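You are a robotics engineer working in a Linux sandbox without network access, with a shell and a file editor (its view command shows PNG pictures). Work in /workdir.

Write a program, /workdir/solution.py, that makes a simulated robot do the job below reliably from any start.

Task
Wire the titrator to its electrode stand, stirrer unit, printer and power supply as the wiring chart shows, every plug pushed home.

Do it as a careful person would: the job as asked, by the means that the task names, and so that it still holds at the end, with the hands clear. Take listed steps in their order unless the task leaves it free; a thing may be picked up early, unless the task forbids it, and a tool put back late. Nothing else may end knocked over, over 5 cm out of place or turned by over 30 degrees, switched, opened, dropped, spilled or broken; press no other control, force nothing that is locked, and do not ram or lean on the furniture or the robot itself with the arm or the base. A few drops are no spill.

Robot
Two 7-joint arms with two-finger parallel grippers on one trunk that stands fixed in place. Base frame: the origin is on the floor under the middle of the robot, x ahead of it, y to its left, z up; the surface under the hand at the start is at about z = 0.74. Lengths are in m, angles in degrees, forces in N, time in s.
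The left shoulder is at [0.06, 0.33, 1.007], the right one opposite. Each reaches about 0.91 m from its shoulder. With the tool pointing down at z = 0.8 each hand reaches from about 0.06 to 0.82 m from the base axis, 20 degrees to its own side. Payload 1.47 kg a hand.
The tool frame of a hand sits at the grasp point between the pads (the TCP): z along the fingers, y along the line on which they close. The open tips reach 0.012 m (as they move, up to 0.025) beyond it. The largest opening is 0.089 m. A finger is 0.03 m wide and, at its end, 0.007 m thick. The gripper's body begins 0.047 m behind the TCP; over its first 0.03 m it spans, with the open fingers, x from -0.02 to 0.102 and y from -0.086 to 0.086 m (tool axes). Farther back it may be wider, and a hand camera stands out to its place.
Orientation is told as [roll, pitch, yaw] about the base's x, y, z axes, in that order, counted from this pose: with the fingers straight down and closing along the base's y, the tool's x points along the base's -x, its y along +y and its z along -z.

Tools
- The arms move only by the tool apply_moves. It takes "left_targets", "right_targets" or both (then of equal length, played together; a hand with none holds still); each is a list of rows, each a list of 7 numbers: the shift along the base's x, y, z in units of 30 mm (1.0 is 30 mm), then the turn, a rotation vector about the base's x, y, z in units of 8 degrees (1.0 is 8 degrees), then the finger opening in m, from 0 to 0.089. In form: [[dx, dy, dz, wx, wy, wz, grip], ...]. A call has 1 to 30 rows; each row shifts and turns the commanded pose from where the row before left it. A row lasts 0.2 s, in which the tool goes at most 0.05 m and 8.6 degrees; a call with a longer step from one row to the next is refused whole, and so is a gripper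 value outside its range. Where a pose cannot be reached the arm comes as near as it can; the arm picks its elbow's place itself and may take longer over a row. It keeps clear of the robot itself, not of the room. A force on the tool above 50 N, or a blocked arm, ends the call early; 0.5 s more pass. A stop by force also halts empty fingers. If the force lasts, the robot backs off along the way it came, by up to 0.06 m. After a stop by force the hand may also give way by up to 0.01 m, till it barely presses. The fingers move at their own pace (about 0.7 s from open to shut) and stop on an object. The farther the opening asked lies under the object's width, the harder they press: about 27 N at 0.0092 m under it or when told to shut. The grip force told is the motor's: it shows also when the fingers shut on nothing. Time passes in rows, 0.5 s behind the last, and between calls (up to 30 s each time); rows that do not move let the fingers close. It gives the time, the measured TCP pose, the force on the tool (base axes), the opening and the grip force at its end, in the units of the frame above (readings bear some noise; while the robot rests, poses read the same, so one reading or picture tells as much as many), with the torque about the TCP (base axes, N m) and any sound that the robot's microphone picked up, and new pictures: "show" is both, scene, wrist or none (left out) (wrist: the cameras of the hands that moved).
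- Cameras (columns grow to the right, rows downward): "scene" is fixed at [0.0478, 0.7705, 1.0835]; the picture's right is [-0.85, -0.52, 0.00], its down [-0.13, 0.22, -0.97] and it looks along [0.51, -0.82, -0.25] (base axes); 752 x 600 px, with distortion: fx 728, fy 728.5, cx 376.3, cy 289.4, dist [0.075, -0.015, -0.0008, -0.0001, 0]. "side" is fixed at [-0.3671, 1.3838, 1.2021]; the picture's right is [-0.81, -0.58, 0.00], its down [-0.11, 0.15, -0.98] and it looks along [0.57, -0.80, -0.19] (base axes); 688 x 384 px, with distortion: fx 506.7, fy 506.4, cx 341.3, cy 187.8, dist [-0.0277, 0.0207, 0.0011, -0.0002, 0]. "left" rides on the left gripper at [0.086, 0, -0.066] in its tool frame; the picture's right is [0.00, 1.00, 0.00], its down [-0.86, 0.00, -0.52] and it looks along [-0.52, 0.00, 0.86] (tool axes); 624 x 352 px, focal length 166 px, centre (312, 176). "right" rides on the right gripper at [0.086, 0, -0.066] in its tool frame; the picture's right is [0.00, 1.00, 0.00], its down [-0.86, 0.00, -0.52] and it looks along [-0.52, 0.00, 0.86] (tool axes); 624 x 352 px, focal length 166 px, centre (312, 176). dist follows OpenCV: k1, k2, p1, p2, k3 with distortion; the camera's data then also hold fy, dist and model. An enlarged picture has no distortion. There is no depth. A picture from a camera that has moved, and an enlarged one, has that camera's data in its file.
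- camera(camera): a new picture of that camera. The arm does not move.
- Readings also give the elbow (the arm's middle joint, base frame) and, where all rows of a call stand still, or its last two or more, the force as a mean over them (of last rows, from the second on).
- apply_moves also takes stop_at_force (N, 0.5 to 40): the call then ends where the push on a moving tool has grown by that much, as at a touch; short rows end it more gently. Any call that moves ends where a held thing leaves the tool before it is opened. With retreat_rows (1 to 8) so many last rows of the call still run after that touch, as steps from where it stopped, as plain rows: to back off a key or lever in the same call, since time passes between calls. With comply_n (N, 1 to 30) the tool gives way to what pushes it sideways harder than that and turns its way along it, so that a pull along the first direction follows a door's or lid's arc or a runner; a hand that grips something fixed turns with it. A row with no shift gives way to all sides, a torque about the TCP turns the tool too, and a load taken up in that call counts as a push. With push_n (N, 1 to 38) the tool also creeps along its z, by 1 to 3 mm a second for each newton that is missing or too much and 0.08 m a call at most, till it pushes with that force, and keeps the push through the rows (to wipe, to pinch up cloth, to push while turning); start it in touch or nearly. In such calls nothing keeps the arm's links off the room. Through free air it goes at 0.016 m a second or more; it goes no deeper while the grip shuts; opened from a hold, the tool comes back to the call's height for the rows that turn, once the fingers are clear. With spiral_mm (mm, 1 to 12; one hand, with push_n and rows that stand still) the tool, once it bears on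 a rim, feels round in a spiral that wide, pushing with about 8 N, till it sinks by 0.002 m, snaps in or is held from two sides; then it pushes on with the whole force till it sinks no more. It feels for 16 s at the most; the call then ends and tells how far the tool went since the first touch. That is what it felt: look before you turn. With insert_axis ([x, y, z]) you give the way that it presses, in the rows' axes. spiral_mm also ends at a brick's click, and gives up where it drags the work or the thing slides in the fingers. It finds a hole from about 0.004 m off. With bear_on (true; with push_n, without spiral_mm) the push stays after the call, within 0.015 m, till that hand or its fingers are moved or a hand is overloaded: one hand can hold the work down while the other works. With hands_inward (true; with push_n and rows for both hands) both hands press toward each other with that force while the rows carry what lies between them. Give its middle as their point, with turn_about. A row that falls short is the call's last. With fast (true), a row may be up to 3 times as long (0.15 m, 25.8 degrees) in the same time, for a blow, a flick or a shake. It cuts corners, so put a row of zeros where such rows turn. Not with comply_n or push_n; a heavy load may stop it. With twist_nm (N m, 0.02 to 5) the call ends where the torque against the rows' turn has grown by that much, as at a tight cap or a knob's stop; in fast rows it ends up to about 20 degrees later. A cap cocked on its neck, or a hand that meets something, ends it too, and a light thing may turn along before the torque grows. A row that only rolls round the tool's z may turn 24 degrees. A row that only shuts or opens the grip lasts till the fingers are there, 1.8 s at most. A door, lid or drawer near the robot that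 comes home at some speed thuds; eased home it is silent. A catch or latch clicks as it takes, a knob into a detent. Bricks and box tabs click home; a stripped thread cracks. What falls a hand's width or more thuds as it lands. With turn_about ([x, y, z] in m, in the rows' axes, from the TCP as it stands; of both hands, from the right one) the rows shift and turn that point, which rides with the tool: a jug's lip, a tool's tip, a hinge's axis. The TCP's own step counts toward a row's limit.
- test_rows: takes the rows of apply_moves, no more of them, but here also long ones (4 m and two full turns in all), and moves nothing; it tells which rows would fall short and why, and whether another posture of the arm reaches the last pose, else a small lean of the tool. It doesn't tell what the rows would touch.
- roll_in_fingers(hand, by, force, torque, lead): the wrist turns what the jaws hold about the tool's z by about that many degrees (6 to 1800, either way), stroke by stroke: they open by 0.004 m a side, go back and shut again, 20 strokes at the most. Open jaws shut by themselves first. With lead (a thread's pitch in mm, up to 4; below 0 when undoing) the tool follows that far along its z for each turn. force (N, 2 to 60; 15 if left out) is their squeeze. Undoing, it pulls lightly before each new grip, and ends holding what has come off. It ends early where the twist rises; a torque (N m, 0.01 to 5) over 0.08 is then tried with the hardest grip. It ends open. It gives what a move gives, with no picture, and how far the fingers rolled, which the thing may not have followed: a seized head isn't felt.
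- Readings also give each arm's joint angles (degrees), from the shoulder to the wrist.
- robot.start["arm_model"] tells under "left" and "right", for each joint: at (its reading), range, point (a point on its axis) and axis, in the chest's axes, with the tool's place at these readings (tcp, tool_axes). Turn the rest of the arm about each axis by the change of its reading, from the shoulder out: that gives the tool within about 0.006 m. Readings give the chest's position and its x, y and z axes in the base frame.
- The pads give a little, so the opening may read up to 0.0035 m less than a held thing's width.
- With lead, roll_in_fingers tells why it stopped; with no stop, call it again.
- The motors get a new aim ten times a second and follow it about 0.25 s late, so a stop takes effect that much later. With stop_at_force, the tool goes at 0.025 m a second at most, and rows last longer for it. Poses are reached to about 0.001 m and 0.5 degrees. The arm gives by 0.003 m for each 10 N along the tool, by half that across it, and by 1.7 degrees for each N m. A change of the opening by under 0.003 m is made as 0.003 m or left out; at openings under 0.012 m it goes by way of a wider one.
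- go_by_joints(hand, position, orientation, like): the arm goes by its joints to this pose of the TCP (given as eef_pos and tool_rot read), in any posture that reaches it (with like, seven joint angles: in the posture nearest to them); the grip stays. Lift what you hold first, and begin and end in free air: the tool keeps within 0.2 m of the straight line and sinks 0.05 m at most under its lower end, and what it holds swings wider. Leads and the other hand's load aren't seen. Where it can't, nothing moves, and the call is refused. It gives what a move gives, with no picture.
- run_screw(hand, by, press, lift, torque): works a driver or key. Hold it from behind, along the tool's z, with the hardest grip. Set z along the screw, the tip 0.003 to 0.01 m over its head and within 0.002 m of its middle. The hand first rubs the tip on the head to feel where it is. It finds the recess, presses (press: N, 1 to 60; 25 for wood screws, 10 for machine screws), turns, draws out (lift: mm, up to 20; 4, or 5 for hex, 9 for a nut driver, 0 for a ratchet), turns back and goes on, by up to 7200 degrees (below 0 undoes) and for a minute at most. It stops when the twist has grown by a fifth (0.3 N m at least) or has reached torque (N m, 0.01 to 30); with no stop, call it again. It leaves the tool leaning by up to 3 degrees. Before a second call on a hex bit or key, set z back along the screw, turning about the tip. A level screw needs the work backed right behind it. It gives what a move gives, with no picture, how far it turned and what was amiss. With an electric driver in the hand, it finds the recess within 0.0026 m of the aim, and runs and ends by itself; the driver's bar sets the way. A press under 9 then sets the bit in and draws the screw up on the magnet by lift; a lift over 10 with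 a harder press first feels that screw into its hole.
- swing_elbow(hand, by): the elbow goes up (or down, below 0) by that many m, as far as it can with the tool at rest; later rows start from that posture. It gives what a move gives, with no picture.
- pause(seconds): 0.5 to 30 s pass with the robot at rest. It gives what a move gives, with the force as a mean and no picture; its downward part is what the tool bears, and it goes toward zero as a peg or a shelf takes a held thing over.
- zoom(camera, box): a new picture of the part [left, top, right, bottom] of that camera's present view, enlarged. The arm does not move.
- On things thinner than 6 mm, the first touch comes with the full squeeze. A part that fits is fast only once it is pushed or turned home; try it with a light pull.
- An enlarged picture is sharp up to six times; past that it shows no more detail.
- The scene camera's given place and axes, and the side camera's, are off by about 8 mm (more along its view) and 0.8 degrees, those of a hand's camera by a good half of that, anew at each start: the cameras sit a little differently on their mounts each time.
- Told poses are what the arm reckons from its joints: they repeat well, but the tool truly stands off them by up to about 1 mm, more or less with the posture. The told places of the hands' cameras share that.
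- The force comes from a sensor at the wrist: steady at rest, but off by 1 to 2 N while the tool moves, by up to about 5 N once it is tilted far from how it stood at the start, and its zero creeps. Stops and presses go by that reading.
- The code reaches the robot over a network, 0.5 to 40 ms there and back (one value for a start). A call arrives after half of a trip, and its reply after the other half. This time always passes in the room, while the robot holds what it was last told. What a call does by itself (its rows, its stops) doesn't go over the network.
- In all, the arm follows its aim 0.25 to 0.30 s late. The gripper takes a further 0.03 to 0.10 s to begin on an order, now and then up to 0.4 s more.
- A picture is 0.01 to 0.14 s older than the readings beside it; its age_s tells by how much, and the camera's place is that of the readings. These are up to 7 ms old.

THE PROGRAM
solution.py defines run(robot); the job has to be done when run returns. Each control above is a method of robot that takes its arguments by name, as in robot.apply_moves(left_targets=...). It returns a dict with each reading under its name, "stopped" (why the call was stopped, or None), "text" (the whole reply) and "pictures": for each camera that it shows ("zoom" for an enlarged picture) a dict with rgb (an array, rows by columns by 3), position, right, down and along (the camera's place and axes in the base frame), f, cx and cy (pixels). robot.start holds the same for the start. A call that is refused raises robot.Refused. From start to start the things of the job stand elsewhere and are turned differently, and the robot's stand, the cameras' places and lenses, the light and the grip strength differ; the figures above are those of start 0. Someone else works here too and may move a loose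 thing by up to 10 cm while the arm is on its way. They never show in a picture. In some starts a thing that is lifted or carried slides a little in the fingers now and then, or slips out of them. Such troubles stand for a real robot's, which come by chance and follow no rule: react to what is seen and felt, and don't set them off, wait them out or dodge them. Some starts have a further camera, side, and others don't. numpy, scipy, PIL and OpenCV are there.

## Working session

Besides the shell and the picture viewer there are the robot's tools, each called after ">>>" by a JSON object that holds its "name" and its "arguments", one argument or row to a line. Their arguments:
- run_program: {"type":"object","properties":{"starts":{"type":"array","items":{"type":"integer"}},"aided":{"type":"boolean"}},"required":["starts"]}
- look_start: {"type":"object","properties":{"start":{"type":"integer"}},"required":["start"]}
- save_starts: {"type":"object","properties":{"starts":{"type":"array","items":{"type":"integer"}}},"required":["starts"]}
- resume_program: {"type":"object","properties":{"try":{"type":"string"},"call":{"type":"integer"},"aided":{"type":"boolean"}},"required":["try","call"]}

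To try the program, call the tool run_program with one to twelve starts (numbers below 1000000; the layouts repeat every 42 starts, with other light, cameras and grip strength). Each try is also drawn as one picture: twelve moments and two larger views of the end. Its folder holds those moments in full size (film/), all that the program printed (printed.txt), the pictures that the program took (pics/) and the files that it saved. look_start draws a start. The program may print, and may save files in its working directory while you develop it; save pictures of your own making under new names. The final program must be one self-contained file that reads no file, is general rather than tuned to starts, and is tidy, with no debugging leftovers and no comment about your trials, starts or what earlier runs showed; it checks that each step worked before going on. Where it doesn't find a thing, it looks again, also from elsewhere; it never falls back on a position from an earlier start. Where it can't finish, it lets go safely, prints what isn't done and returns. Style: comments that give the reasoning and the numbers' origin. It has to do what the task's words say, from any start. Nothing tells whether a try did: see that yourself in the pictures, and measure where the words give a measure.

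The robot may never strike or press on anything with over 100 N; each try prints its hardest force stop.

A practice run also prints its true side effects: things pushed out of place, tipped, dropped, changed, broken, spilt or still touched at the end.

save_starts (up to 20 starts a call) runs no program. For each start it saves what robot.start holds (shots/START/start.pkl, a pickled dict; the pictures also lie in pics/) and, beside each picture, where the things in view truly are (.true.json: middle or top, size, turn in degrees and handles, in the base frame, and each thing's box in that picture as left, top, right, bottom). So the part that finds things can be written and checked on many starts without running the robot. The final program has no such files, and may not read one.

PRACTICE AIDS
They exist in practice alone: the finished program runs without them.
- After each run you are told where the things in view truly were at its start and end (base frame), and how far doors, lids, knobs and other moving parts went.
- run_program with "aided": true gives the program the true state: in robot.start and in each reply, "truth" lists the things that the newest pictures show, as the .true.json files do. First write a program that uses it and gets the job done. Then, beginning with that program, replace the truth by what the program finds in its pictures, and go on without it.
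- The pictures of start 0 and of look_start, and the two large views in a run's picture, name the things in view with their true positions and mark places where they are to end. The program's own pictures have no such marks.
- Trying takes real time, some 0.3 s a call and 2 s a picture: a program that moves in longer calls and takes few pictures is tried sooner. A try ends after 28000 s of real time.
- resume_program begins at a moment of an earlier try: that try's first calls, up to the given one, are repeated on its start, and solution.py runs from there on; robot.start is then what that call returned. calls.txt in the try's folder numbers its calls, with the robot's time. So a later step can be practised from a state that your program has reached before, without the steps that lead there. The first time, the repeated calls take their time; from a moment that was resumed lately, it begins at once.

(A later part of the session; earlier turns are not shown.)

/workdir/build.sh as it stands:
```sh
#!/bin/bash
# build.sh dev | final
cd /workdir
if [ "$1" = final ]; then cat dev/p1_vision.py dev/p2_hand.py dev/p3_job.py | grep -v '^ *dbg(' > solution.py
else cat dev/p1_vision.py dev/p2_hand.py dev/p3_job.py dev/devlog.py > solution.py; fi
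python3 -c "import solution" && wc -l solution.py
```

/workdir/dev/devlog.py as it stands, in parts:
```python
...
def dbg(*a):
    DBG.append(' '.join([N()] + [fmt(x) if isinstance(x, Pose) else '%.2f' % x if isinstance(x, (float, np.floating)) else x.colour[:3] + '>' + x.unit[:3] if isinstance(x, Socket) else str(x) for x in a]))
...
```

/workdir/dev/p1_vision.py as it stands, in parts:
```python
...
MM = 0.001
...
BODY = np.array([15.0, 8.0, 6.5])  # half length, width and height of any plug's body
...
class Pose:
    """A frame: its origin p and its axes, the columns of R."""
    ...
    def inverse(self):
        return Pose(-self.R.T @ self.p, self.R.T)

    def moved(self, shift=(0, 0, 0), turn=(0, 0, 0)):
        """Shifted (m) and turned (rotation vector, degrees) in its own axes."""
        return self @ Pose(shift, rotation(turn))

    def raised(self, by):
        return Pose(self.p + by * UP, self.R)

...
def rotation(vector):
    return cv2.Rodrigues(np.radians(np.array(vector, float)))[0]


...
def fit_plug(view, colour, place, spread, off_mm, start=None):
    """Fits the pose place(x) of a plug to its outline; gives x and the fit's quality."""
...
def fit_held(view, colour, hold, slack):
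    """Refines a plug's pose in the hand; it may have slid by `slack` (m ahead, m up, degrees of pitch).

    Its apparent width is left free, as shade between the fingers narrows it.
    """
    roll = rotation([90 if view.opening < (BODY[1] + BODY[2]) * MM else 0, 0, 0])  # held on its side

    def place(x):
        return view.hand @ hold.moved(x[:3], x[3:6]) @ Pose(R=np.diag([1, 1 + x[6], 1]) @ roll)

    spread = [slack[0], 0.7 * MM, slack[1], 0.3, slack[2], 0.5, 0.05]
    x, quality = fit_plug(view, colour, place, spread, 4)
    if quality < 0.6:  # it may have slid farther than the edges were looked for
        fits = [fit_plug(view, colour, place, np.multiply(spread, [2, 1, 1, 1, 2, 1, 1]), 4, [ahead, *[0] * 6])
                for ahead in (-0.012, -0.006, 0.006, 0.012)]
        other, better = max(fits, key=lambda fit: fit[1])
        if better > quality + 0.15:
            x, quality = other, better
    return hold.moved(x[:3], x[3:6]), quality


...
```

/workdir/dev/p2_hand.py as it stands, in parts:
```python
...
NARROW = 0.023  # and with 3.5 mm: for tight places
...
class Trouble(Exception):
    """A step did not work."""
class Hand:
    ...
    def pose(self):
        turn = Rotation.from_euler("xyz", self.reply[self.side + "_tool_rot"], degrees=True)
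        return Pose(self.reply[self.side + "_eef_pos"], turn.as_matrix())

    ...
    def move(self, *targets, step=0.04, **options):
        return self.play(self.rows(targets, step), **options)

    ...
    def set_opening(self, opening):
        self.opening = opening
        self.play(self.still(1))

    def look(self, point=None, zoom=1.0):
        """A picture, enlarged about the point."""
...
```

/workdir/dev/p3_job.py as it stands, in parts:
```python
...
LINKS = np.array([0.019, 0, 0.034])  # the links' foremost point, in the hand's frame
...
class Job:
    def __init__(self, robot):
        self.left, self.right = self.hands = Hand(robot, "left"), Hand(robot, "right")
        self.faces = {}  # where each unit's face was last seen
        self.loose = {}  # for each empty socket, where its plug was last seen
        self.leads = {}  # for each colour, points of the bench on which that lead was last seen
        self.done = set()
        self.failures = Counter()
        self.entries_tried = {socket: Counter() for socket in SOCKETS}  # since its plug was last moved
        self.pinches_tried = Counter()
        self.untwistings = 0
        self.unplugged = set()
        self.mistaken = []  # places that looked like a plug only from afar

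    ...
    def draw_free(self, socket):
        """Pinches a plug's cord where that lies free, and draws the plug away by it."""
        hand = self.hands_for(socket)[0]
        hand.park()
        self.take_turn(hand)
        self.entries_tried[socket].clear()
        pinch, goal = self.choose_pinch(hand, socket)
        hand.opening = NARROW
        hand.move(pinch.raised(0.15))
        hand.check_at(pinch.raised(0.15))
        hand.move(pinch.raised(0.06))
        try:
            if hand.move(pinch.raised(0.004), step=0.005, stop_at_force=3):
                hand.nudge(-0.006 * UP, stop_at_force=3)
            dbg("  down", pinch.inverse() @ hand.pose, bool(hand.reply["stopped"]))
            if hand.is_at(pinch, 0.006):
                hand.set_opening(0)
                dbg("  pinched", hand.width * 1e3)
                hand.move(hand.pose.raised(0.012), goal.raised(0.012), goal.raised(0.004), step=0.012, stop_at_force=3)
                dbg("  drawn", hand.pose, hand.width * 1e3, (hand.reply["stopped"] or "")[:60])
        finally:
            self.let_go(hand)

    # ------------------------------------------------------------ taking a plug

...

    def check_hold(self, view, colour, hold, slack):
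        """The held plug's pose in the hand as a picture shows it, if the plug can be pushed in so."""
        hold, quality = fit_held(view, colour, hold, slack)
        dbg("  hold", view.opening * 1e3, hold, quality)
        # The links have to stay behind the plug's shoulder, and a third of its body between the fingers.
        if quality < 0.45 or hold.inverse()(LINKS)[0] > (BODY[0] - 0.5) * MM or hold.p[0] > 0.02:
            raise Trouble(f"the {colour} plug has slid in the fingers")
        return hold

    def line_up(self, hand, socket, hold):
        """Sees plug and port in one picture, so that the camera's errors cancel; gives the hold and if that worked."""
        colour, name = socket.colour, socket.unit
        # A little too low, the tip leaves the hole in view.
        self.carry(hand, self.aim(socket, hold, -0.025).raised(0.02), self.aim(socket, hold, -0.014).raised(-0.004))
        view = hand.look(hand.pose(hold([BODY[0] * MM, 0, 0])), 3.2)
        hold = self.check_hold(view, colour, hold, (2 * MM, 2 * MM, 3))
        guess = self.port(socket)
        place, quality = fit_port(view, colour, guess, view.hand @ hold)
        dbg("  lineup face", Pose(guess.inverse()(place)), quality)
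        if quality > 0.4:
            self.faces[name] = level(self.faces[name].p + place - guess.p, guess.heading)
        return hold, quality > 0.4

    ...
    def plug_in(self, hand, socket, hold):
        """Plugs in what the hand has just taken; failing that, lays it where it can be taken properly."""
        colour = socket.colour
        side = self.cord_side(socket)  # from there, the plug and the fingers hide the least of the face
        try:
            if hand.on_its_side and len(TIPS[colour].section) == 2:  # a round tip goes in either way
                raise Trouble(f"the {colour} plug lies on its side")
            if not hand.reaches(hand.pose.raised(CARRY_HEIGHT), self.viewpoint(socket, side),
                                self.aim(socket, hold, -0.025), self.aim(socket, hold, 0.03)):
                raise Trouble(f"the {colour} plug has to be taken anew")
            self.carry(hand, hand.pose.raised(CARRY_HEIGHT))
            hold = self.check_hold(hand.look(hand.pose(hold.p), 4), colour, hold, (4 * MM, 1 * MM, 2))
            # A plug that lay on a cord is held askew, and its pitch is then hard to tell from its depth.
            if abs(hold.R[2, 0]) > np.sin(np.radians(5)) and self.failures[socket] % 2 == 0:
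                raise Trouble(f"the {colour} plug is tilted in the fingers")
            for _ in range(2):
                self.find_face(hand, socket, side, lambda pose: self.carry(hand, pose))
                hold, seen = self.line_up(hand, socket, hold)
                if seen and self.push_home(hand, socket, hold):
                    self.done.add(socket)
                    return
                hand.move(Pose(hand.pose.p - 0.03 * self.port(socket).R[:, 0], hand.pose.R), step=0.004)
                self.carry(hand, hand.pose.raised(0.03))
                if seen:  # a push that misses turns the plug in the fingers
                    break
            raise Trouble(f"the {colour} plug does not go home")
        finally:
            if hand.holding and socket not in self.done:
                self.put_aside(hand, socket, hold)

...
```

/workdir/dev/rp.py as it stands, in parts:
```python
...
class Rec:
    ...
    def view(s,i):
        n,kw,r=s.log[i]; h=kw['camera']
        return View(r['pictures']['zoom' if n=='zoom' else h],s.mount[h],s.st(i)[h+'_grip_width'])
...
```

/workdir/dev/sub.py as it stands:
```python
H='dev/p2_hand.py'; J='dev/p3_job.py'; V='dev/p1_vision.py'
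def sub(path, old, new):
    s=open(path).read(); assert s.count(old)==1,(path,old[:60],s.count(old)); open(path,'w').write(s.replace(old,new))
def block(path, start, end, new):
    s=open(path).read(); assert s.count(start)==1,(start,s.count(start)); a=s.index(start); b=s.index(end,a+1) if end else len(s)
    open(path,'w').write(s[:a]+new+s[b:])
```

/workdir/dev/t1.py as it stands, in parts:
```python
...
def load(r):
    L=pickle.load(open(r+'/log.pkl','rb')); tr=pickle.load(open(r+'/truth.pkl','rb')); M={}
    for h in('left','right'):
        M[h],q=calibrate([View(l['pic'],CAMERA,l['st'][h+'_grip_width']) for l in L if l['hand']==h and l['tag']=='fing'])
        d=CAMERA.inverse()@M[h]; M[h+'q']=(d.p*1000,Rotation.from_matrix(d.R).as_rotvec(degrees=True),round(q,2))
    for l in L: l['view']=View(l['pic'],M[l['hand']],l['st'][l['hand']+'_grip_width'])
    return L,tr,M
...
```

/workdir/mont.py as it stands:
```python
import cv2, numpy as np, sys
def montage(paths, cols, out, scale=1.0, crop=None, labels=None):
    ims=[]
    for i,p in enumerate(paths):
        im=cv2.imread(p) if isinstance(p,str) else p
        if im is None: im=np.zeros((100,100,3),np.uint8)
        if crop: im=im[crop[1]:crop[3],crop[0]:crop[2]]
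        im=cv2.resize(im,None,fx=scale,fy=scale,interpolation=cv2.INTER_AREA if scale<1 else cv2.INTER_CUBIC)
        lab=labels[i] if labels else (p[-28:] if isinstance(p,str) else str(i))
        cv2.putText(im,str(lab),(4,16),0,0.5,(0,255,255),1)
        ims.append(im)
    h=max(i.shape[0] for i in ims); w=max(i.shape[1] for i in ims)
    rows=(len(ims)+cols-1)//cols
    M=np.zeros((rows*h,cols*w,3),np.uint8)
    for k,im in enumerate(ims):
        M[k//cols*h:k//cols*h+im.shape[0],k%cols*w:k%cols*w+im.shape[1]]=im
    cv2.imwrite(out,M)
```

View /workdir/v/m1.png

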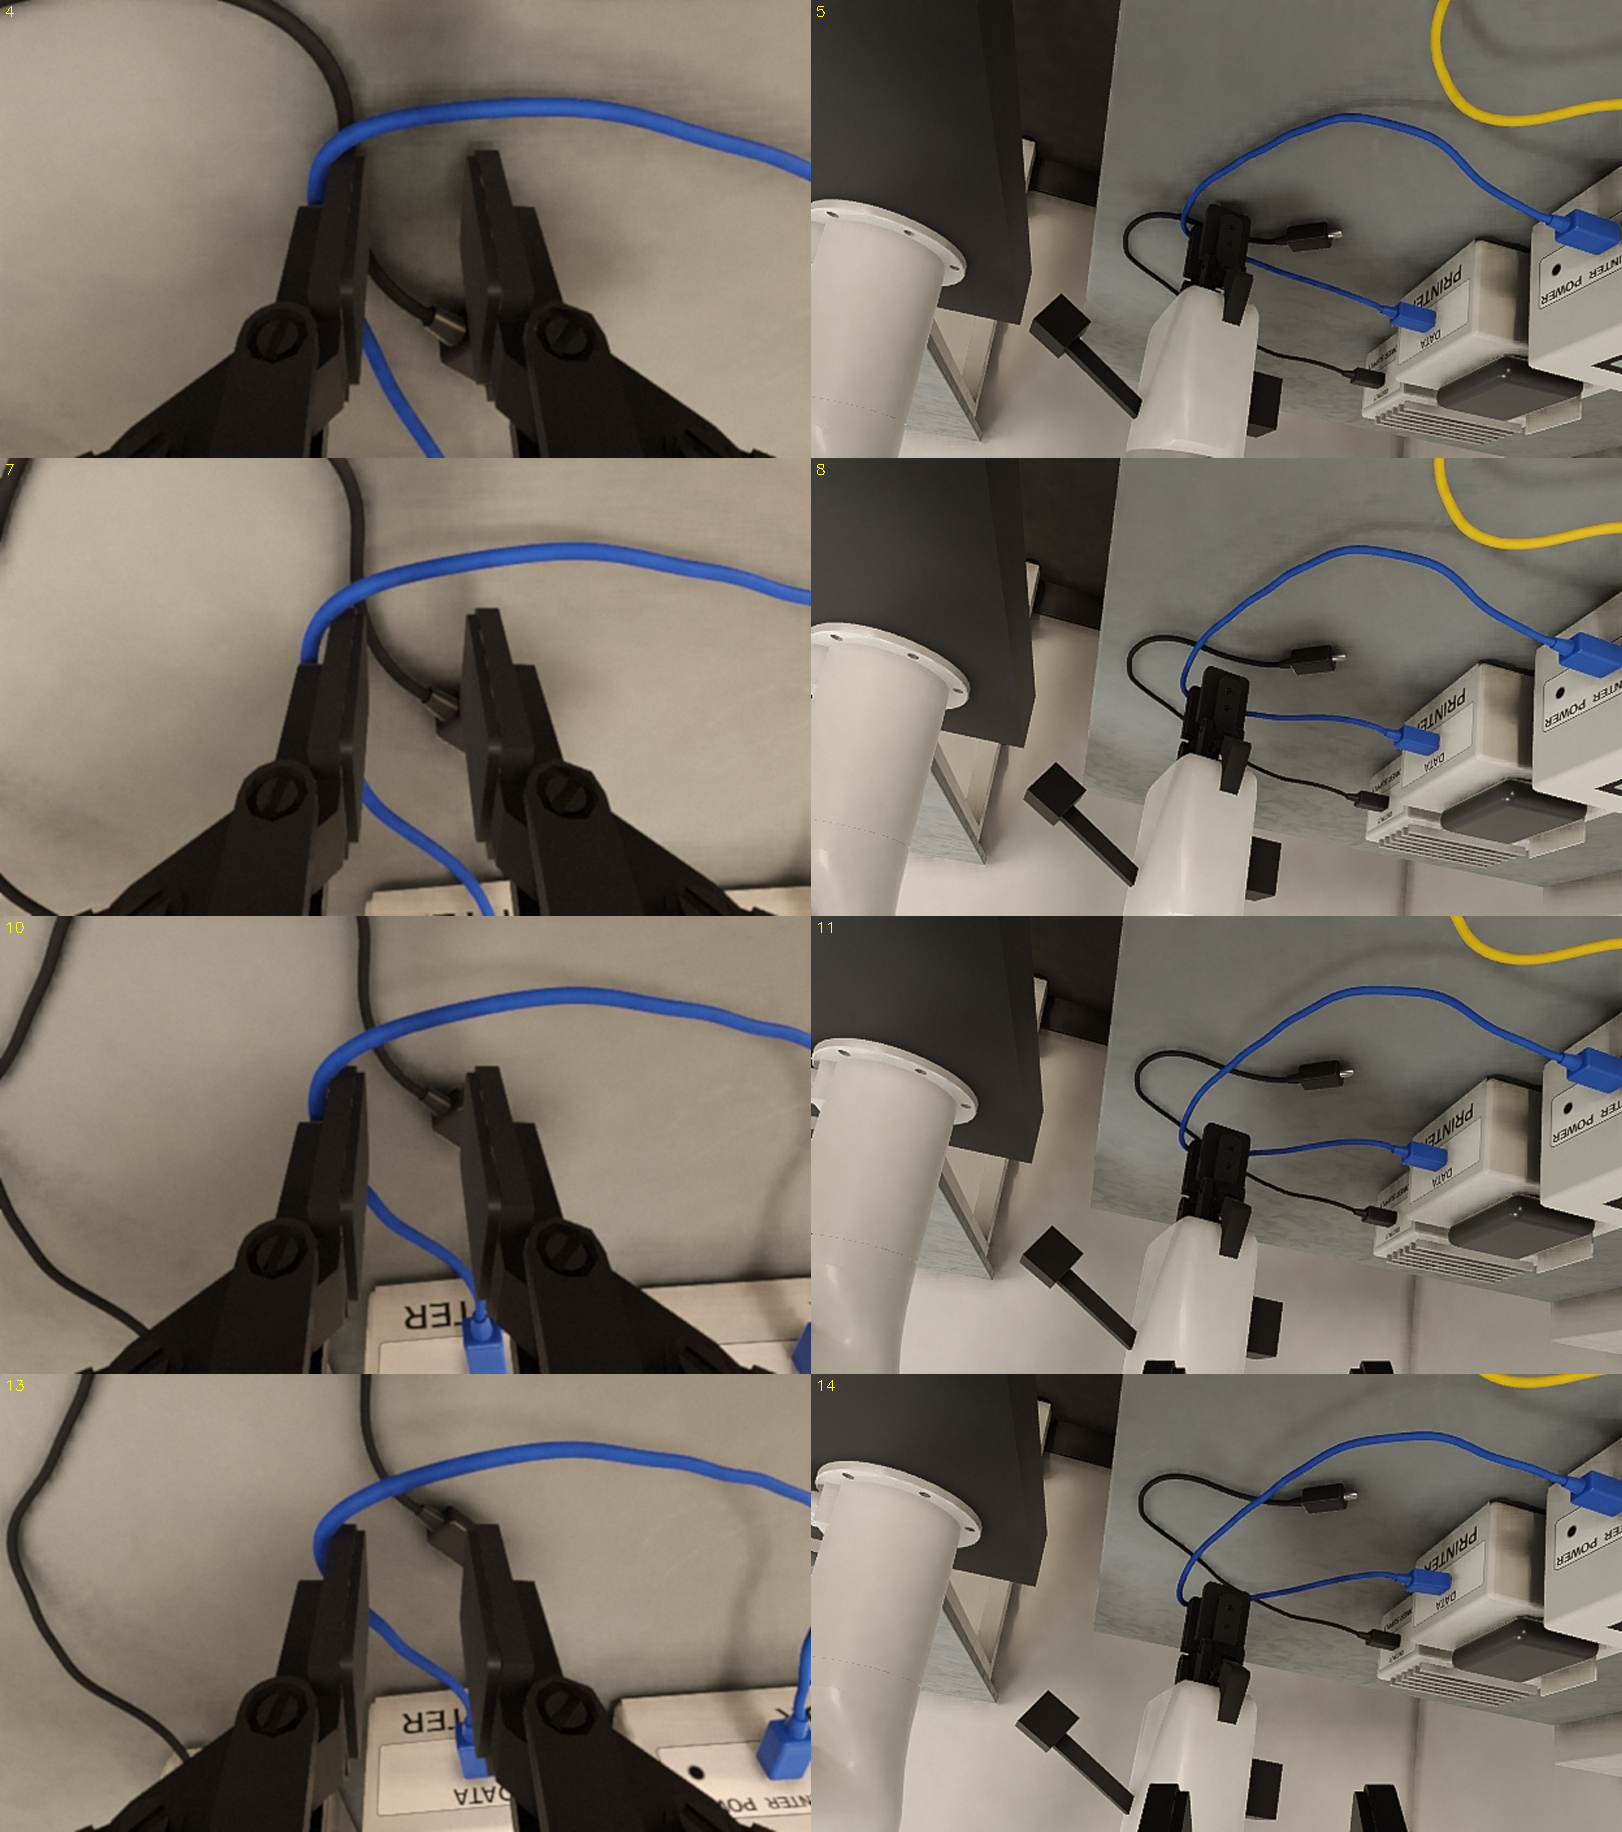

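```bash
cd /workdir && cat > dev/t46.py <<'EOF'
"""collects line-up pictures with the true hold"""
import sys,re; sys.path.insert(0,'dev')
from rp import *
TOT={'red':54,'yellow':53,'blue':49,'black':50}
out=[]
for run in sorted(sum((glob.glob('runs/%s_start*'%a) for a in sys.argv[1:]),[])):
    try: T=open(run+'/dbg.txt').read()
    except OSError: continue
    R=Rec(run); log=R.log
    for blk in T.split('CONNECT')[1:]:
        c={'red':'red','yel':'yellow','blu':'blue','bla':'black'}[blk[1:4]]
        H=re.findall(r'\[(\d+)\] hold ([\d.]+) \[(\S+) (\S+) (\S+)\|(\S+) (\S+) (\S+)\] (\S+)',blk)
        W=re.findall(r'width \S+ \[(\S+) (\S+) (\S+)\|',blk)
        if len(H)<2 or not W: continue
        def true(i):
            while not(isinstance(log[i][2],dict) and 'left_eef_pos' in log[i][2] and log[i][0]=='apply_moves'): i-=1
            r=log[i][2]; h='left' if 'left_targets' in log[i][1] else 'right'
            ps=[t for t in r.get('truth') or [] if t['name']==c+' plug']
            if not ps: return None
            p=min(ps,key=lambda t:np.linalg.norm(np.array(t['centre'])-r[h+'_eef_pos']))
            hand=Pose(r[h+'_eef_pos'],Rotation.from_euler('xyz',r[h+'_tool_rot'],degrees=True).as_matrix())
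            q=hand.inverse()(p['centre'])*1e3
            return np.array([q[0]+(TOT[c]-50)/-2,q[2],90-p['tilt']-r[h+'_tool_rot'][1]])
        a,b=np.array(H[0],float),np.array(H[1],float)
        ta,tb=true(int(a[0])),true(int(b[0]))
        if ta is None or tb is None: continue
        va,vb=R.view(int(a[0])),R.view(int(b[0]))
        for v in(va,vb): v.rgb=v.rgb.astype(np.uint8); v.grey=None
        out.append(dict(run=run[5:],i=int(b[0]),c=c,w=np.array(W[0],float),a=a,b=b,ta=ta,tb=tb,va=va,vb=vb))
pickle.dump(out,open('dev/slips.pkl','wb'))
for d in out:
    if abs(d['tb'][2]-d['ta'][2])>1.7 or abs(d['ta'][2])>2: print(d['run'],d['i'],d['c'],'true0',d['ta'],'true change',d['tb']-d['ta'],'fit change',(d['b']-d['a'])[[2,4,6]])
EOF
python3 dev/t46.py 016 017 018 024
```

```text
017_start11 194 black true0 [  8.39 -19.97  -0.2 ] true change [ 0.12 -0.24 -2.4 ] fit change [-0.8  0.8 -2.1]
017_start11 266 yellow true0 [  8.25 -20.92   0.1 ] true change [-0.13  0.48 -1.9 ] fit change [-0.6  0.4 -1.6]
017_start11 303 red true0 [  7.22 -20.2    0.  ] true change [ 0.9  -1.05 -3.3 ] fit change [-0.8  0.4 -1.9]
017_start17 323 red true0 [ 10.47 -23.07   2.3 ] true change [0.04 0.13 0.2 ] fit change [0.  0.1 0. ]
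017_start18 80 yellow true0 [  8.22 -19.87  -0.2 ] true change [ 0.04 -0.36 -3.2 ] fit change [-1.2  0.5 -2.4]
017_start18 118 red true0 [  7.68 -20.58  -2.1 ] true change [ 0.17 -0.53 -2.  ] fit change [-0.4  0.1 -1.2]
017_start18 304 yellow true0 [ 12.22 -24.58   0.9 ] true change [-0.72 -0.91  2.6 ] fit change [ 0.  -0.8  1.8]
017_start21 118 yellow true0 [  6.91 -20.63  -1.8 ] true change [-0.84 -1.55 -8.9 ] fit change [-2.3  0.8 -4.2]
017_start21 262 black true0 [  7.36 -21.76  -2.3 ] true change [-0.12 -0.44  0.5 ] fit change [-0.2  0.4 -0.9]
017_start21 337 blue true0 [  8.19 -22.91   0.1 ] true change [-0.44 -0.21 -5.9 ] fit change [-1.6  0.7 -3. ]
017_start24 254 black true0 [  6.82 -20.75   0.4 ] true change [ 0.01 -0.39 -2.1 ] fit change [-0.6  0.4 -1.4]
017_start24 327 blue true0 [  5.4 -20.2   0. ] true change [-1.38 -1.42 -2.4 ] fit change [-0.9  0.2 -1.3]
017_start3 119 blue true0 [  7.14 -20.01   2.1 ] true change [-0.13 -0.05  0.3 ] fit change [0.  0.  0.1]
017_start3 230 yellow true0 [  8.63 -22.36  -0.2 ] true change [-1.31 -1.19 -4.1 ] fit change [-1.2  0.6 -2.4]
017_start3 266 black true0 [  6.28 -20.04   0.4 ] true change [-0.34 -0.05 -2.5 ] fit change [-0.6  0.3 -1. ]
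017_start3 345 blue true0 [ 10.07 -22.53   4.2 ] true change [-1.43  0.49  0.7 ] fit change [0.  0.  0.3]
017_start4 315 red true0 [  6.82 -20.02   2.1 ] true change [ 0.03  0.06 -0.5 ] fit change [-0.2  0.3 -0.2]
017_start7 123 red true0 [  6.21 -22.8    0.  ] true change [-0.62 -0.01 -2.9 ] fit change [-0.7  0.4 -1.5]
017_start7 295 blue true0 [ 10.06 -23.35  -0.3 ] true change [-0.07 -0.1  -2.4 ] fit change [-0.6  0.4 -1.7]
018_start25 82 black true0 [  7.34 -20.68  -0.2 ] true change [-0.3   0.23 -2.1 ] fit change [-0.6  0.3 -0.8]
018_start25 255 blue true0 [  7.95 -21.78  -0.2 ] true change [ 0.55 -0.75 -4.1 ] fit change [-0.7  0.6 -1.8]
018_start26 50 black true0 [  6.81 -19.33   2.2 ] true change [ 0.55 -0.41  0.1 ] fit change [-0.1  0.2  0.3]
018_start26 238 black true0 [ 10.1  -20.76  -4.2 ] true change [-1.13 -0.9   0.2 ] fit change [ 0.1 -0.1  0. ]
018_start27 232 black true0 [  6.7  -19.39   0.9 ] true change [-0.6  -0.08 -3.2 ] fit change [-1.2  0.5 -2.3]
018_start28 123 blue true0 [  4.65 -20.92   8.3 ] true change [-0.62  0.28  0.9 ] fit change [-0.1  0.   0.5]
018_start30 232 black true0 [  7.48 -22.94   0.3 ] true change [ 0.47 -0.98 -2.9 ] fit change [-0.7  0.4 -1.6]
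018_start30 268 yellow true0 [  7.48 -21.    -4.  ] true change [ 0.18 -0.   -2.6 ] fit change [-0.5  0.3 -1.2]
018_start36 375 blue true0 [  9.33 -23.23  -5.8 ] true change [ 0.18  0.23 -0.4 ] fit change [-0.2  0.1 -0.3]
024_start106 48 red true0 [  3.84 -23.9    3.  ] true change [ 0.   -0.18 -0.2 ] fit change [-0.1  0.3  0.3]
024_start106 88 red true0 [  5.23 -22.93   3.2 ] true change [-0.51  0.91 -0.2 ] fit change [-0.1  0.2  0.1]
024_start109 354 red true0 [  6.08 -21.51   4.1 ] true change [ 0.84 -0.1  -0.6 ] fit change [-0.1  0.1  0.4]
024_start111 173 blue true0 [  7.63 -21.53   0.2 ] true change [ 0.03  0.31 -4.1 ] fit change [-1.2  0.5 -2.5]
024_start111 249 yellow true0 [ 10.39 -21.7   -3.  ] true change [-0.74 -0.62 -4.9 ] fit change [-1.2  0.  -2.2]
024_start111 418 black true0 [  7.32 -18.18   3.8 ] true change [-0.22 -0.68  0.4 ] fit change [0.  0.  0.6]
024_start112 237 blue true0 [  7.5 -20.    3. ] true change [-0.12  0.23  0.1 ] fit change [-0.1  0.1  0.2]
024_start115 468 blue true0 [  7.75 -20.51   0.1 ] true change [ 0.26 -1.31 -7.9 ] fit change [-1.9  1.1 -3.9]
024_start87 452 red true0 [  4.45 -15.59  21.9 ] true change [-0.49 -0.09  0.1 ] fit change [-0.4  0.2  1. ]
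024_start96 264 red true0 [  6.76 -20.68  -0.1 ] true change [-0.43 -0.05 -3.7 ] fit change [-1.   0.4 -2. ]
```

```bash
cd /workdir && cat > dev/t47.py <<'EOF'
import sys,re; sys.path.insert(0,'dev')
from rp import *
D=pickle.load(open('dev/slips.pkl','rb'))
for d in D:
    for v in(d['va'],d['vb']): v.rgb=v.rgb.astype(np.float32); v.grey=cv2.cvtColor(v.rgb,cv2.COLOR_RGB2GRAY)
def fit(view,colour,hold,slack,pivot,width=0.05):
    roll = rotation([90 if view.opening < (BODY[1] + BODY[2]) * MM else 0, 0, 0])
    def held(x): return hold.moved([pivot,0,0]).moved(x[:3], x[3:6]).moved([-pivot,0,0])
    def place(x): return view.hand @ held(x) @ Pose(R=np.diag([1, 1 + x[6], 1]) @ roll)
    spread = [slack[0], 0.7 * MM, slack[1], 0.3, slack[2], 0.5, width]
    x,q=fit_plug(view,colour,place,spread,4)
    return held(x),q
def pitch(h): return Rotation.from_matrix(h.R).as_rotvec(degrees=True)[1]
def run(s1,s2,p1,p2):
    E=[]
    for d in D:
        if abs(d['ta'][2])>12: continue
        h1,q1=fit(d['va'],d['c'],Pose(d['w']*MM),s1,p1); h2,q2=fit(d['vb'],d['c'],h1,s2,p2)
        E.append((pitch(h1)-d['ta'][2],pitch(h2)-d['tb'][2],h2.p[2]*1e3-d['tb'][1],q1,q2,d['c']=='black'))
    E=np.array(E); s=''
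    for m in(E[:,5]==0,E[:,5]==1):
        e=E[m]; s+=' | p1 %s p2 %s z %.2f %.2f q %.2f'%(np.percentile(abs(e[:,0]),[50,90,98,100]).round(1),np.percentile(abs(e[:,1]),[50,90,98,100]).round(1),e[:,2].std(),abs(e[:,2]-e[:,2].mean()).max(),e[:,4].min())
    print(np.multiply(s1,[1e3,1e3,1]),np.multiply(s2,[1e3,1e3,1]),p1,p2,s,flush=True)
if __name__=='__main__':
    run((4*MM,1*MM,2),(2*MM,2*MM,3),0,0)
    run((4*MM,1*MM,2),(.5*MM,.5*MM,6),0,0)
    run((4*MM,1*MM,2),(.5*MM,.5*MM,6),0,.005)
    run((4*MM,1*MM,2),(.3*MM,.3*MM,6),0,.005)
    run((4*MM,1*MM,4),(.5*MM,.5*MM,6),0,.005)
    run((1*MM,1*MM,4),(.5*MM,.5*MM,6),0,.005)
    run((1*MM,.5*MM,6),(.5*MM,.5*MM,6),0,.005)
    run((2*MM,.5*MM,6),(.5*MM,.5*MM,6),0,.005)
EOF
time python3 dev/t47.py
```

```text
[4. 1. 2.] [2. 2. 3.] 0 0  | p1 [0.3 0.9 2.  4.3] p2 [0.4 1.2 2.9 5.6] z 0.66 3.87 q 0.95 | p1 [0.6 1.3 1.7 2.8] p2 [0.7 1.8 2.5 4.3] z 0.58 1.76 q 0.74
[4. 1. 2.] [0.5 0.5 6. ] 0 0  | p1 [0.3 0.9 2.  4.3] p2 [0.4 1.1 2.1 4.7] z 0.57 3.78 q 0.95 | p1 [0.6 1.3 1.7 2.8] p2 [0.8 2.7 3.5 7.5] z 0.48 1.49 q 0.74
[4. 1. 2.] [0.5 0.5 6. ] 0 0.005  | p1 [0.3 0.9 2.  4.3] p2 [0.4 1.1 2.  4.7] z 0.56 3.75 q 0.95 | p1 [0.6 1.3 1.7 2.8] p2 [0.8 2.8 3.6 7.8] z 0.48 1.52 q 0.74
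[4. 1. 2.] [0.3 0.3 6. ] 0 0.005  | p1 [0.3 0.9 2.  4.3] p2 [0.4 1.1 2.  4.7] z 0.56 3.75 q 0.95 | p1 [0.6 1.3 1.7 2.8] p2 [0.8 2.8 3.2 3.8] z 0.48 1.54 q 0.72
[4. 1. 4.] [0.5 0.5 6. ] 0 0.005  | p1 [0.4 1.1 2.2 3.3] p2 [0.4 1.1 2.1 4. ] z 0.49 3.06 q 0.95 | p1 [0.8 1.7 2.4 8.2] p2 [0.9 3.  4.  7.6] z 0.46 1.35 q 0.74
[1. 1. 4.] [0.5 0.5 6. ] 0 0.005  | p1 [0.5 1.4 2.8 4.5] p2 [0.6 1.4 2.9 5. ] z 0.60 3.76 q 0.95 | p1 [1.4 2.2 2.9 3.5] p2 [1.4 3.6 4.1 5. ] z 0.54 1.58 q 0.74
[1.  0.5 6. ] [0.5 0.5 6. ] 0 0.005  | p1 [0.5 1.1 2.5 3.5] p2 [0.5 1.1 2.3 4.1] z 0.50 3.11 q 0.95 | p1 [ 1.2  1.9  2.7 10.5] p2 [1.2 3.3 3.9 4.6] z 0.44 1.45 q 0.74
[2.  0.5 6. ] [0.5 0.5 6. ] 0 0.005  | p1 [0.4 1.1 2.3 3.1] p2 [0.4 1.1 2.1 4.1] z 0.48 2.84 q 0.95 | p1 [ 1.   1.9  2.6 10.4] p2 [1.1 3.2 4.2 7.7] z 0.42 1.35 q 0.74
real	1m27.630s
user	1m26.800s
sys	0m1.164s
```

```bash
cd /workdir && grep -B4 "has slid\|is tilted\|slipped out" runs/01[1-8]*/dbg.txt runs/024*/dbg.txt | grep "hold\|TROUBLE\|width" | cut -c6-130; awk -F'[][]' '$2>=405 && $2<=465' runs/024_start87/dbg.txt | cut -c1-150 | grep -v "plugs \|wound F\|wound T"
```

```text
011_start0/dbg.txt-[40] lineup hold [4.0 0.0 -20.2|-0.0 0.0 0.2] 0.98 face [-0.5 -0.2 -2.0|0.1 -0.1 0.0] 0.84
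011_start0/dbg.txt:[45] TROUBLE the red plug has slid in the fingers
011_start13/dbg.txt-[40] lineup hold [3.4 -0.9 -20.3|-0.1 -4.2 0.4] 0.76 face [0.0 -0.4 -2.0|-0.0 -0.2 -0.0] 0.86
011_start13/dbg.txt:[45] TROUBLE the black plug has slid in the fingers
011_start22/dbg.txt-[184] lineup hold [17.0 0.1 -23.0|0.0 -0.2 0.6] 1.00 face [-1.1 -1.0 -2.7|-0.0 -0.0 0.0] 0.85
011_start22/dbg.txt:[189] TROUBLE the blue plug has slid in the fingers
011_start9/dbg.txt:[316] TROUBLE the plug slipped out of the fingers
015_start7/dbg.txt-[534] width 15.90 [9.2 0.0 -20.6|0.0 0.0 0.0]
015_start7/dbg.txt-[537] hold 15.90 [4.5 0.1 -16.0|-0.0 -8.4 -0.2] 1.00
015_start7/dbg.txt:[542] TROUBLE the red plug is tilted in the fingers
017_start21/dbg.txt-[113] hold 15.80 [9.2 0.0 -20.0|-0.1 -1.5 0.1] 1.00
017_start21/dbg.txt-[118] hold 15.80 [6.9 0.1 -19.2|-0.1 -5.7 -0.0] 1.00
017_start21/dbg.txt:[124] TROUBLE the yellow plug has slid in the fingers
017_start3/dbg.txt-[382] width 16.00 [11.2 -0.0 -21.7|0.0 0.0 0.0]
017_start3/dbg.txt:[387] TROUBLE the plug slipped out of the fingers
018_start28/dbg.txt-[175] width 16.00 [11.2 0.0 -23.2|0.0 0.0 0.0]
018_start28/dbg.txt-[179] hold 16.00 [13.1 -0.0 -20.7|0.0 -5.6 -0.5] 0.92
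018_start28/dbg.txt:[185] TROUBLE the blue plug is tilted in the fingers
018_start28/dbg.txt-[201] width 16.00 [11.2 0.0 -22.5|0.0 0.0 0.0]
018_start28/dbg.txt-[204] hold 16.00 [7.7 0.0 -20.2|-0.1 -5.6 0.1] 0.98
018_start28/dbg.txt:[210] TROUBLE the blue plug has slid in the fingers
018_start28/dbg.txt-[265] hold 16.00 [9.3 0.0 -23.6|-0.0 0.4 0.4] 0.92
018_start28/dbg.txt-[270] hold 16.00 [8.1 -0.0 -21.6|-0.0 -4.2 0.4] 0.81
018_start28/dbg.txt:[276] TROUBLE the black plug has slid in the fingers
018_start30/dbg.txt-[161] width 16.00 [11.0 0.0 -21.1|0.0 0.0 0.0]
018_start30/dbg.txt-[164] hold 16.30 [6.6 0.1 -19.6|0.1 -4.0 -0.4] 0.77
018_start30/dbg.txt:[170] TROUBLE the black plug has slid in the fingers
024_start87/dbg.txt-[419] width 16.10 [9.6 0.0 -22.6|0.0 0.0 0.0]
024_start87/dbg.txt-[422] hold 16.10 [-5.5 0.4 -22.8|-0.0 3.9 0.1] 0.81
024_start87/dbg.txt:[428] TROUBLE the red plug has slid in the fingers
[407] plan 0.00 red>tit
[407] CONNECT red>tit [459.9 189.9 746.5|0.0 0.0 -30.0] failures 4 wound 0 goal None
[413] above 0.85 [0.7 -0.4 0.0|0.0 0.0 0.6] 1.00
[413] entry [36. 0. 30.] 8 direct 229 solid 0
[416] hover [-1.8 -2.9 0.0|0.0 0.0 0.2] 1.00
[418] down [1.2 -0.1 -0.5|-0.4 -0.1 -0.1] False
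[419] width 16.10 [9.6 0.0 -22.6|0.0 0.0 0.0]
[422] hold 16.10 [-5.5 0.4 -22.8|-0.0 3.9 0.1] 0.81
[422] lay down [453.9 267.7 746.5|0.0 0.0 0.0]
[428] TROUBLE the red plug has slid in the fingers
[432] plan 0.00 red>tit
[432] CONNECT red>tit [459.4 262.5 746.5|0.0 0.0 30.0] failures 5 wound 0 goal None
[438] above 0.87 [-0.8 0.2 0.0|0.0 0.0 -6.5] 0.97
[438] entry [0. 0. 30.] 0 direct 0 solid 0
[441] hover [-0.9 3.3 0.0|0.0 0.0 -0.6] 0.47
[443] down [0.4 -1.0 -0.4|0.3 0.1 0.0] False
[444] width 16.10 [10.7 0.0 -20.1|0.0 0.0 0.0]
[447] hold 16.10 [15.0 0.2 -22.5|-0.1 14.7 0.0] 0.72
[449] face titrator 0.70 fit [0.2 6.9 3.6|-0.1 -0.1 -0.3] 1.00
[452] hold 16.10 [14.6 0.3 -22.3|0.0 15.7 -0.1] 1.00
[452] lineup face [0.2 -1.7 -3.1|0.0 0.0 0.0] 1.00
[456] touch [9.37 0.94 0.08] [-0.7 -0.13 0.1]
[457] push [10.21 0.64 -2.46] [-4.4 -0.17 -1.4] 
[458] push [12.28 0.62 -3.14] [-4.31 0.24 -1.9] 
[459] push [14.22 0.8 -3.44] [-10.33 0.61 1.1] 
[460] push [15.69 0.91 -3.62] [-9.82 0.33 -0.3] 
[461] push [16.12 0.88 -3.54] [-17.97 1.61 3.9] 
[462] push [16.53 0.63 -3.48] [-21.34 0.69 4.3] 
[463] push [16.6 0.69 -3.56] [-24.54 0.56 5.6] 
[464] push [17.91 1.3 -4.08] [-25.04 0.44 2.5] 
[465] push [18.18 1.32 -4.11] [-27.34 0.56 2.3] 
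```

```bash
cd /workdir && cat > dev/t48.py <<'EOF'
import sys; sys.path.insert(0,'dev')
from t47 import *
def fit_held2(view, colour, hold, slack, gain=0.15):
    roll = rotation([90 if view.opening < (BODY[1] + BODY[2]) * MM else 0, 0, 0])
    def place(x): return view.hand @ hold.moved(x[:3], x[3:6]) @ Pose(R=np.diag([1, 1 + x[6], 1]) @ roll)
    def fit(ahead, up, pitch, start):
        return fit_plug(view, colour, place, [ahead, 0.7 * MM, up, 0.3, pitch, 0.5, 0.05], 4, [start, *[0] * 6])
    x, quality = fit(*slack, 0)
    if quality < 1-gain:
        other, better = max((fit(8*MM, MM, 4, start) for start in (-0.012, -0.006, 0, 0.006, 0.012)), key=lambda f: f[1])
        if better > quality + gain: x, quality = other, better
    return hold.moved(x[:3], x[3:6]), quality
H1=[fit_held2(d['va'],d['c'],Pose(d['w']*MM),(4*MM,1*MM,2)) for d in D]
def ev(s2,off=(0,0,0),step=1):
    E=[]
    for d,(h1,q1) in list(zip(D,H1))[::step]:
        if abs(d['ta'][2])>12: continue
        h2,q2=fit_held2(d['vb'],d['c'],h1.moved(np.multiply(off,MM)),s2)
        tip=h2([.023,0,0])*1e3; t=d['tb']; 
        E.append((pitch(h2)-t[2],tip[2]-(t[1]-25*np.sin(np.radians(t[2]))),q2,d['c']=='black'))
    E=np.array(E); s=''
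    for m in(E[:,3]==0,E[:,3]==1):
        e=E[m]; s+=' | p2 %s tipz %.2f %.2f %.2f q %.2f'%(np.percentile(abs(e[:,0]),[50,90,98,100]).round(1),e[:,1].mean(),e[:,1].std(),abs(e[:,1]-e[:,1].mean()).max(),e[:,2].min())
    print(np.multiply(s2,[1e3,1e3,1]),off,s,flush=True)
for s in((2*MM,2*MM,3),(.3*MM,.3*MM,6),(.3*MM,.3*MM,2),(.5*MM,.5*MM,3),(.5*MM,.5*MM,1.5),(.3*MM,.5*MM,4)): ev(s)
for s in((2*MM,2*MM,3),(.3*MM,.3*MM,4)):
    for off in((2,0,0),(-3,0,0),(0,0,2)): ev(s,off,3)
EOF
time python3 dev/t48.py
```

```text
[2. 2. 3.] (0, 0, 0)  | p2 [0.4 1.2 2.9 5.6] tipz -0.05 0.53 2.27 q 0.95 | p2 [0.7 1.8 2.2 2.7] tipz 0.62 0.64 1.51 q 0.74
[0.3 0.3 6. ] (0, 0, 0)  | p2 [0.4 1.1 2.2 4.8] tipz -0.10 0.52 2.12 q 0.95 | p2 [0.8 2.7 3.1 3.8] tipz 0.56 0.61 1.41 q 0.74
[0.3 0.3 2. ] (0, 0, 0)  | p2 [0.4 1.1 2.4 5.5] tipz -0.10 0.52 2.11 q 0.95 | p2 [0.8 2.5 2.8 3.4] tipz 0.54 0.59 1.39 q 0.74
[0.5 0.5 3. ] (0, 0, 0)  | p2 [0.4 1.1 2.3 4.8] tipz -0.09 0.52 2.13 q 0.95 | p2 [0.8 2.5 2.9 3.5] tipz 0.56 0.60 1.40 q 0.76
[0.5 0.5 1.5] (0, 0, 0)  | p2 [0.4 1.1 2.6 6.5] tipz -0.10 0.53 2.13 q 0.86 | p2 [0.7 2.1 2.7 2.9] tipz 0.53 0.59 1.38 q 0.68
[0.3 0.5 4. ] (0, 0, 0)  | p2 [0.4 1.1 2.1 4.7] tipz -0.10 0.52 2.12 q 0.95 | p2 [0.8 2.6 2.9 3.5] tipz 0.56 0.61 1.42 q 0.73
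[2. 2. 3.] (2, 0, 0)  | p2 [0.8 1.5 3.  5.6] tipz -0.30 0.63 2.29 q 0.98 | p2 [1.8 2.8 3.  3. ] tipz 0.60 0.77 1.33 q 0.77
[2. 2. 3.] (-3, 0, 0)  | p2 [1.5 2.4 3.  3.3] tipz 0.44 0.60 2.10 q 0.98 | p2 [0.7 1.5 1.6 1.6] tipz 1.31 0.74 1.31 q 0.75
[2. 2. 3.] (0, 0, 2)  | p2 [1.  1.8 2.5 3.9] tipz 0.27 0.61 2.17 q 0.98 | p2 [0.9 1.1 1.2 1.2] tipz 1.15 0.74 1.31 q 0.76
[0.3 0.3 4. ] (2, 0, 0)  | p2 [1.  1.7 3.  5.6] tipz -0.58 0.64 2.78 q 0.85 | p2 [2.1 3.9 4.1 4.1] tipz 0.27 0.69 1.28 q 0.72
[0.3 0.3 4. ] (-3, 0, 0)  | p2 [1.2 2.1 3.  3.6] tipz 0.64 0.69 2.24 q 0.85 | p2 [0.9 2.6 2.6 2.6] tipz 0.83 0.71 1.26 q 0.76
[0.3 0.3 4. ] (0, 0, 2)  | p2 [1.7 2.5 3.2 3.6] tipz 0.27 0.60 2.17 q 0.86 | p2 [1.2 1.8 2.  2. ] tipz 1.11 0.67 1.21 q 0.74
real	0m58.291s
user	0m56.523s
sys	0m2.030s
```

```bash
cd /workdir && PYTHONPATH=dev python3 - <<'EOF'
from sub import *
block(V,'    spread = [slack[0], 0.7 * MM, slack[1], 0.3, slack[2], 0.5, 0.05]','    return hold.moved(x[:3], x[3:6]), quality','''    def fit(ahead, up, pitch, start=0.0):
        return fit_plug(view, colour, place, [ahead, 0.7 * MM, up, 0.3, pitch, 0.5, 0.05], 4, [start, *[0] * 6])

    x, quality = fit(*slack)
    if quality < 0.85:  # it may have slid farther than the edges were looked for
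        other, better = max((fit(8 * MM, 1 * MM, 4, start) for start in (-0.012, -0.006, 0, 0.006, 0.012)),
                            key=lambda result: result[1])
        if better > quality + 0.15:
            x, quality = other, better
''')
block(J,'    def check_hold(self, view, colour, hold, slack):','    def line_up(self','''    def check_hold(self, view, socket, hold, slack):
        """The held plug's pose in the hand as a picture shows it, if the plug can be pushed in so."""
        hold, quality = fit_held(view, socket.colour, hold, slack)
        dbg("  hold", view.opening * 1e3, hold, quality)
        # The links have to stay behind the plug's shoulder, and a third of its body between the fingers.
        if quality < 0.45 or hold.inverse()(LINKS)[0] > (BODY[0] - 0.5) * MM or hold.p[0] > 0.02:
            raise Trouble(f"the {socket.colour} plug has slid in the fingers")
        # A large pitch is measured up to 4 degrees short, which can jam the tip. If it won't get less, it is risked.
        if abs(hold.R[2, 0]) > np.sin(np.radians(5)):
            self.found_tilted[socket] += 1
            if self.found_tilted[socket] % 4 in (1, 2):
                raise Trouble(f"the {socket.colour} plug is tilted in the fingers")
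        return hold

''')
sub(J,'''        hold = self.check_hold(view, colour, hold, (2 * MM, 2 * MM, 3))
''','''        # Carried, a plug keeps its place between the fingers, but its cord may pull its tail down.
        hold = self.check_hold(view, socket, hold, (0.5 * MM, 0.5 * MM, 4))
''')
sub(J,'''            hold = self.check_hold(hand.look(hand.pose(hold.p), 4), colour, hold, (4 * MM, 1 * MM, 2))
            # A plug that lay on a cord is held askew, and its pitch is then hard to tell from its depth.
            if abs(hold.R[2, 0]) > np.sin(np.radians(5)) and self.failures[socket] % 2 == 0:
                raise Trouble(f"the {colour} plug is tilted in the fingers")
''','''            hold = self.check_hold(hand.look(hand.pose(hold.p), 4), socket, hold, (4 * MM, 1 * MM, 3))
''')
sub(J,'''        self.untwistings = 0
''','''        self.found_tilted = Counter()
        self.untwistings = 0
''')
sub(J,'''(hand.reply["stopped"] or "")[:60])
''','''(hand.reply["stopped"] or "")[:60])
                # Back the way it came: a loop that is stretched round a finger would cling and be torn up with it.
                hand.set_opening(NARROW)
                hand.move(hand.pose.raised(0.015), pinch.raised(0.04), step=0.012, stop_at_force=3)
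''')
EOF
sed -n '/^def fit_held/,/^def fit_lying/p' dev/p1_vision.py; ./build.sh dev
```

```text
def fit_held(view, colour, hold, slack):
    """Refines a plug's pose in the hand; it may have slid by `slack` (m ahead, m up, degrees of pitch).

    Its apparent width is left free, as shade between the fingers narrows it.
    """
    roll = rotation([90 if view.opening < (BODY[1] + BODY[2]) * MM else 0, 0, 0])  # held on its side

    def place(x):
        return view.hand @ hold.moved(x[:3], x[3:6]) @ Pose(R=np.diag([1, 1 + x[6], 1]) @ roll)

    def fit(ahead, up, pitch, start=0.0):
        return fit_plug(view, colour, place, [ahead, 0.7 * MM, up, 0.3, pitch, 0.5, 0.05], 4, [start, *[0] * 6])

    x, quality = fit(*slack)
    if quality < 0.85:  # it may have slid farther than the edges were looked for
        other, better = max((fit(8 * MM, 1 * MM, 4, start) for start in (-0.012, -0.006, 0, 0.006, 0.012)),
                            key=lambda result: result[1])
        if better > quality + 0.15:
            x, quality = other, better
    return hold.moved(x[:3], x[3:6]), quality


def fit_lying(view, colour, guess, off_mm):
1743 solution.py
```

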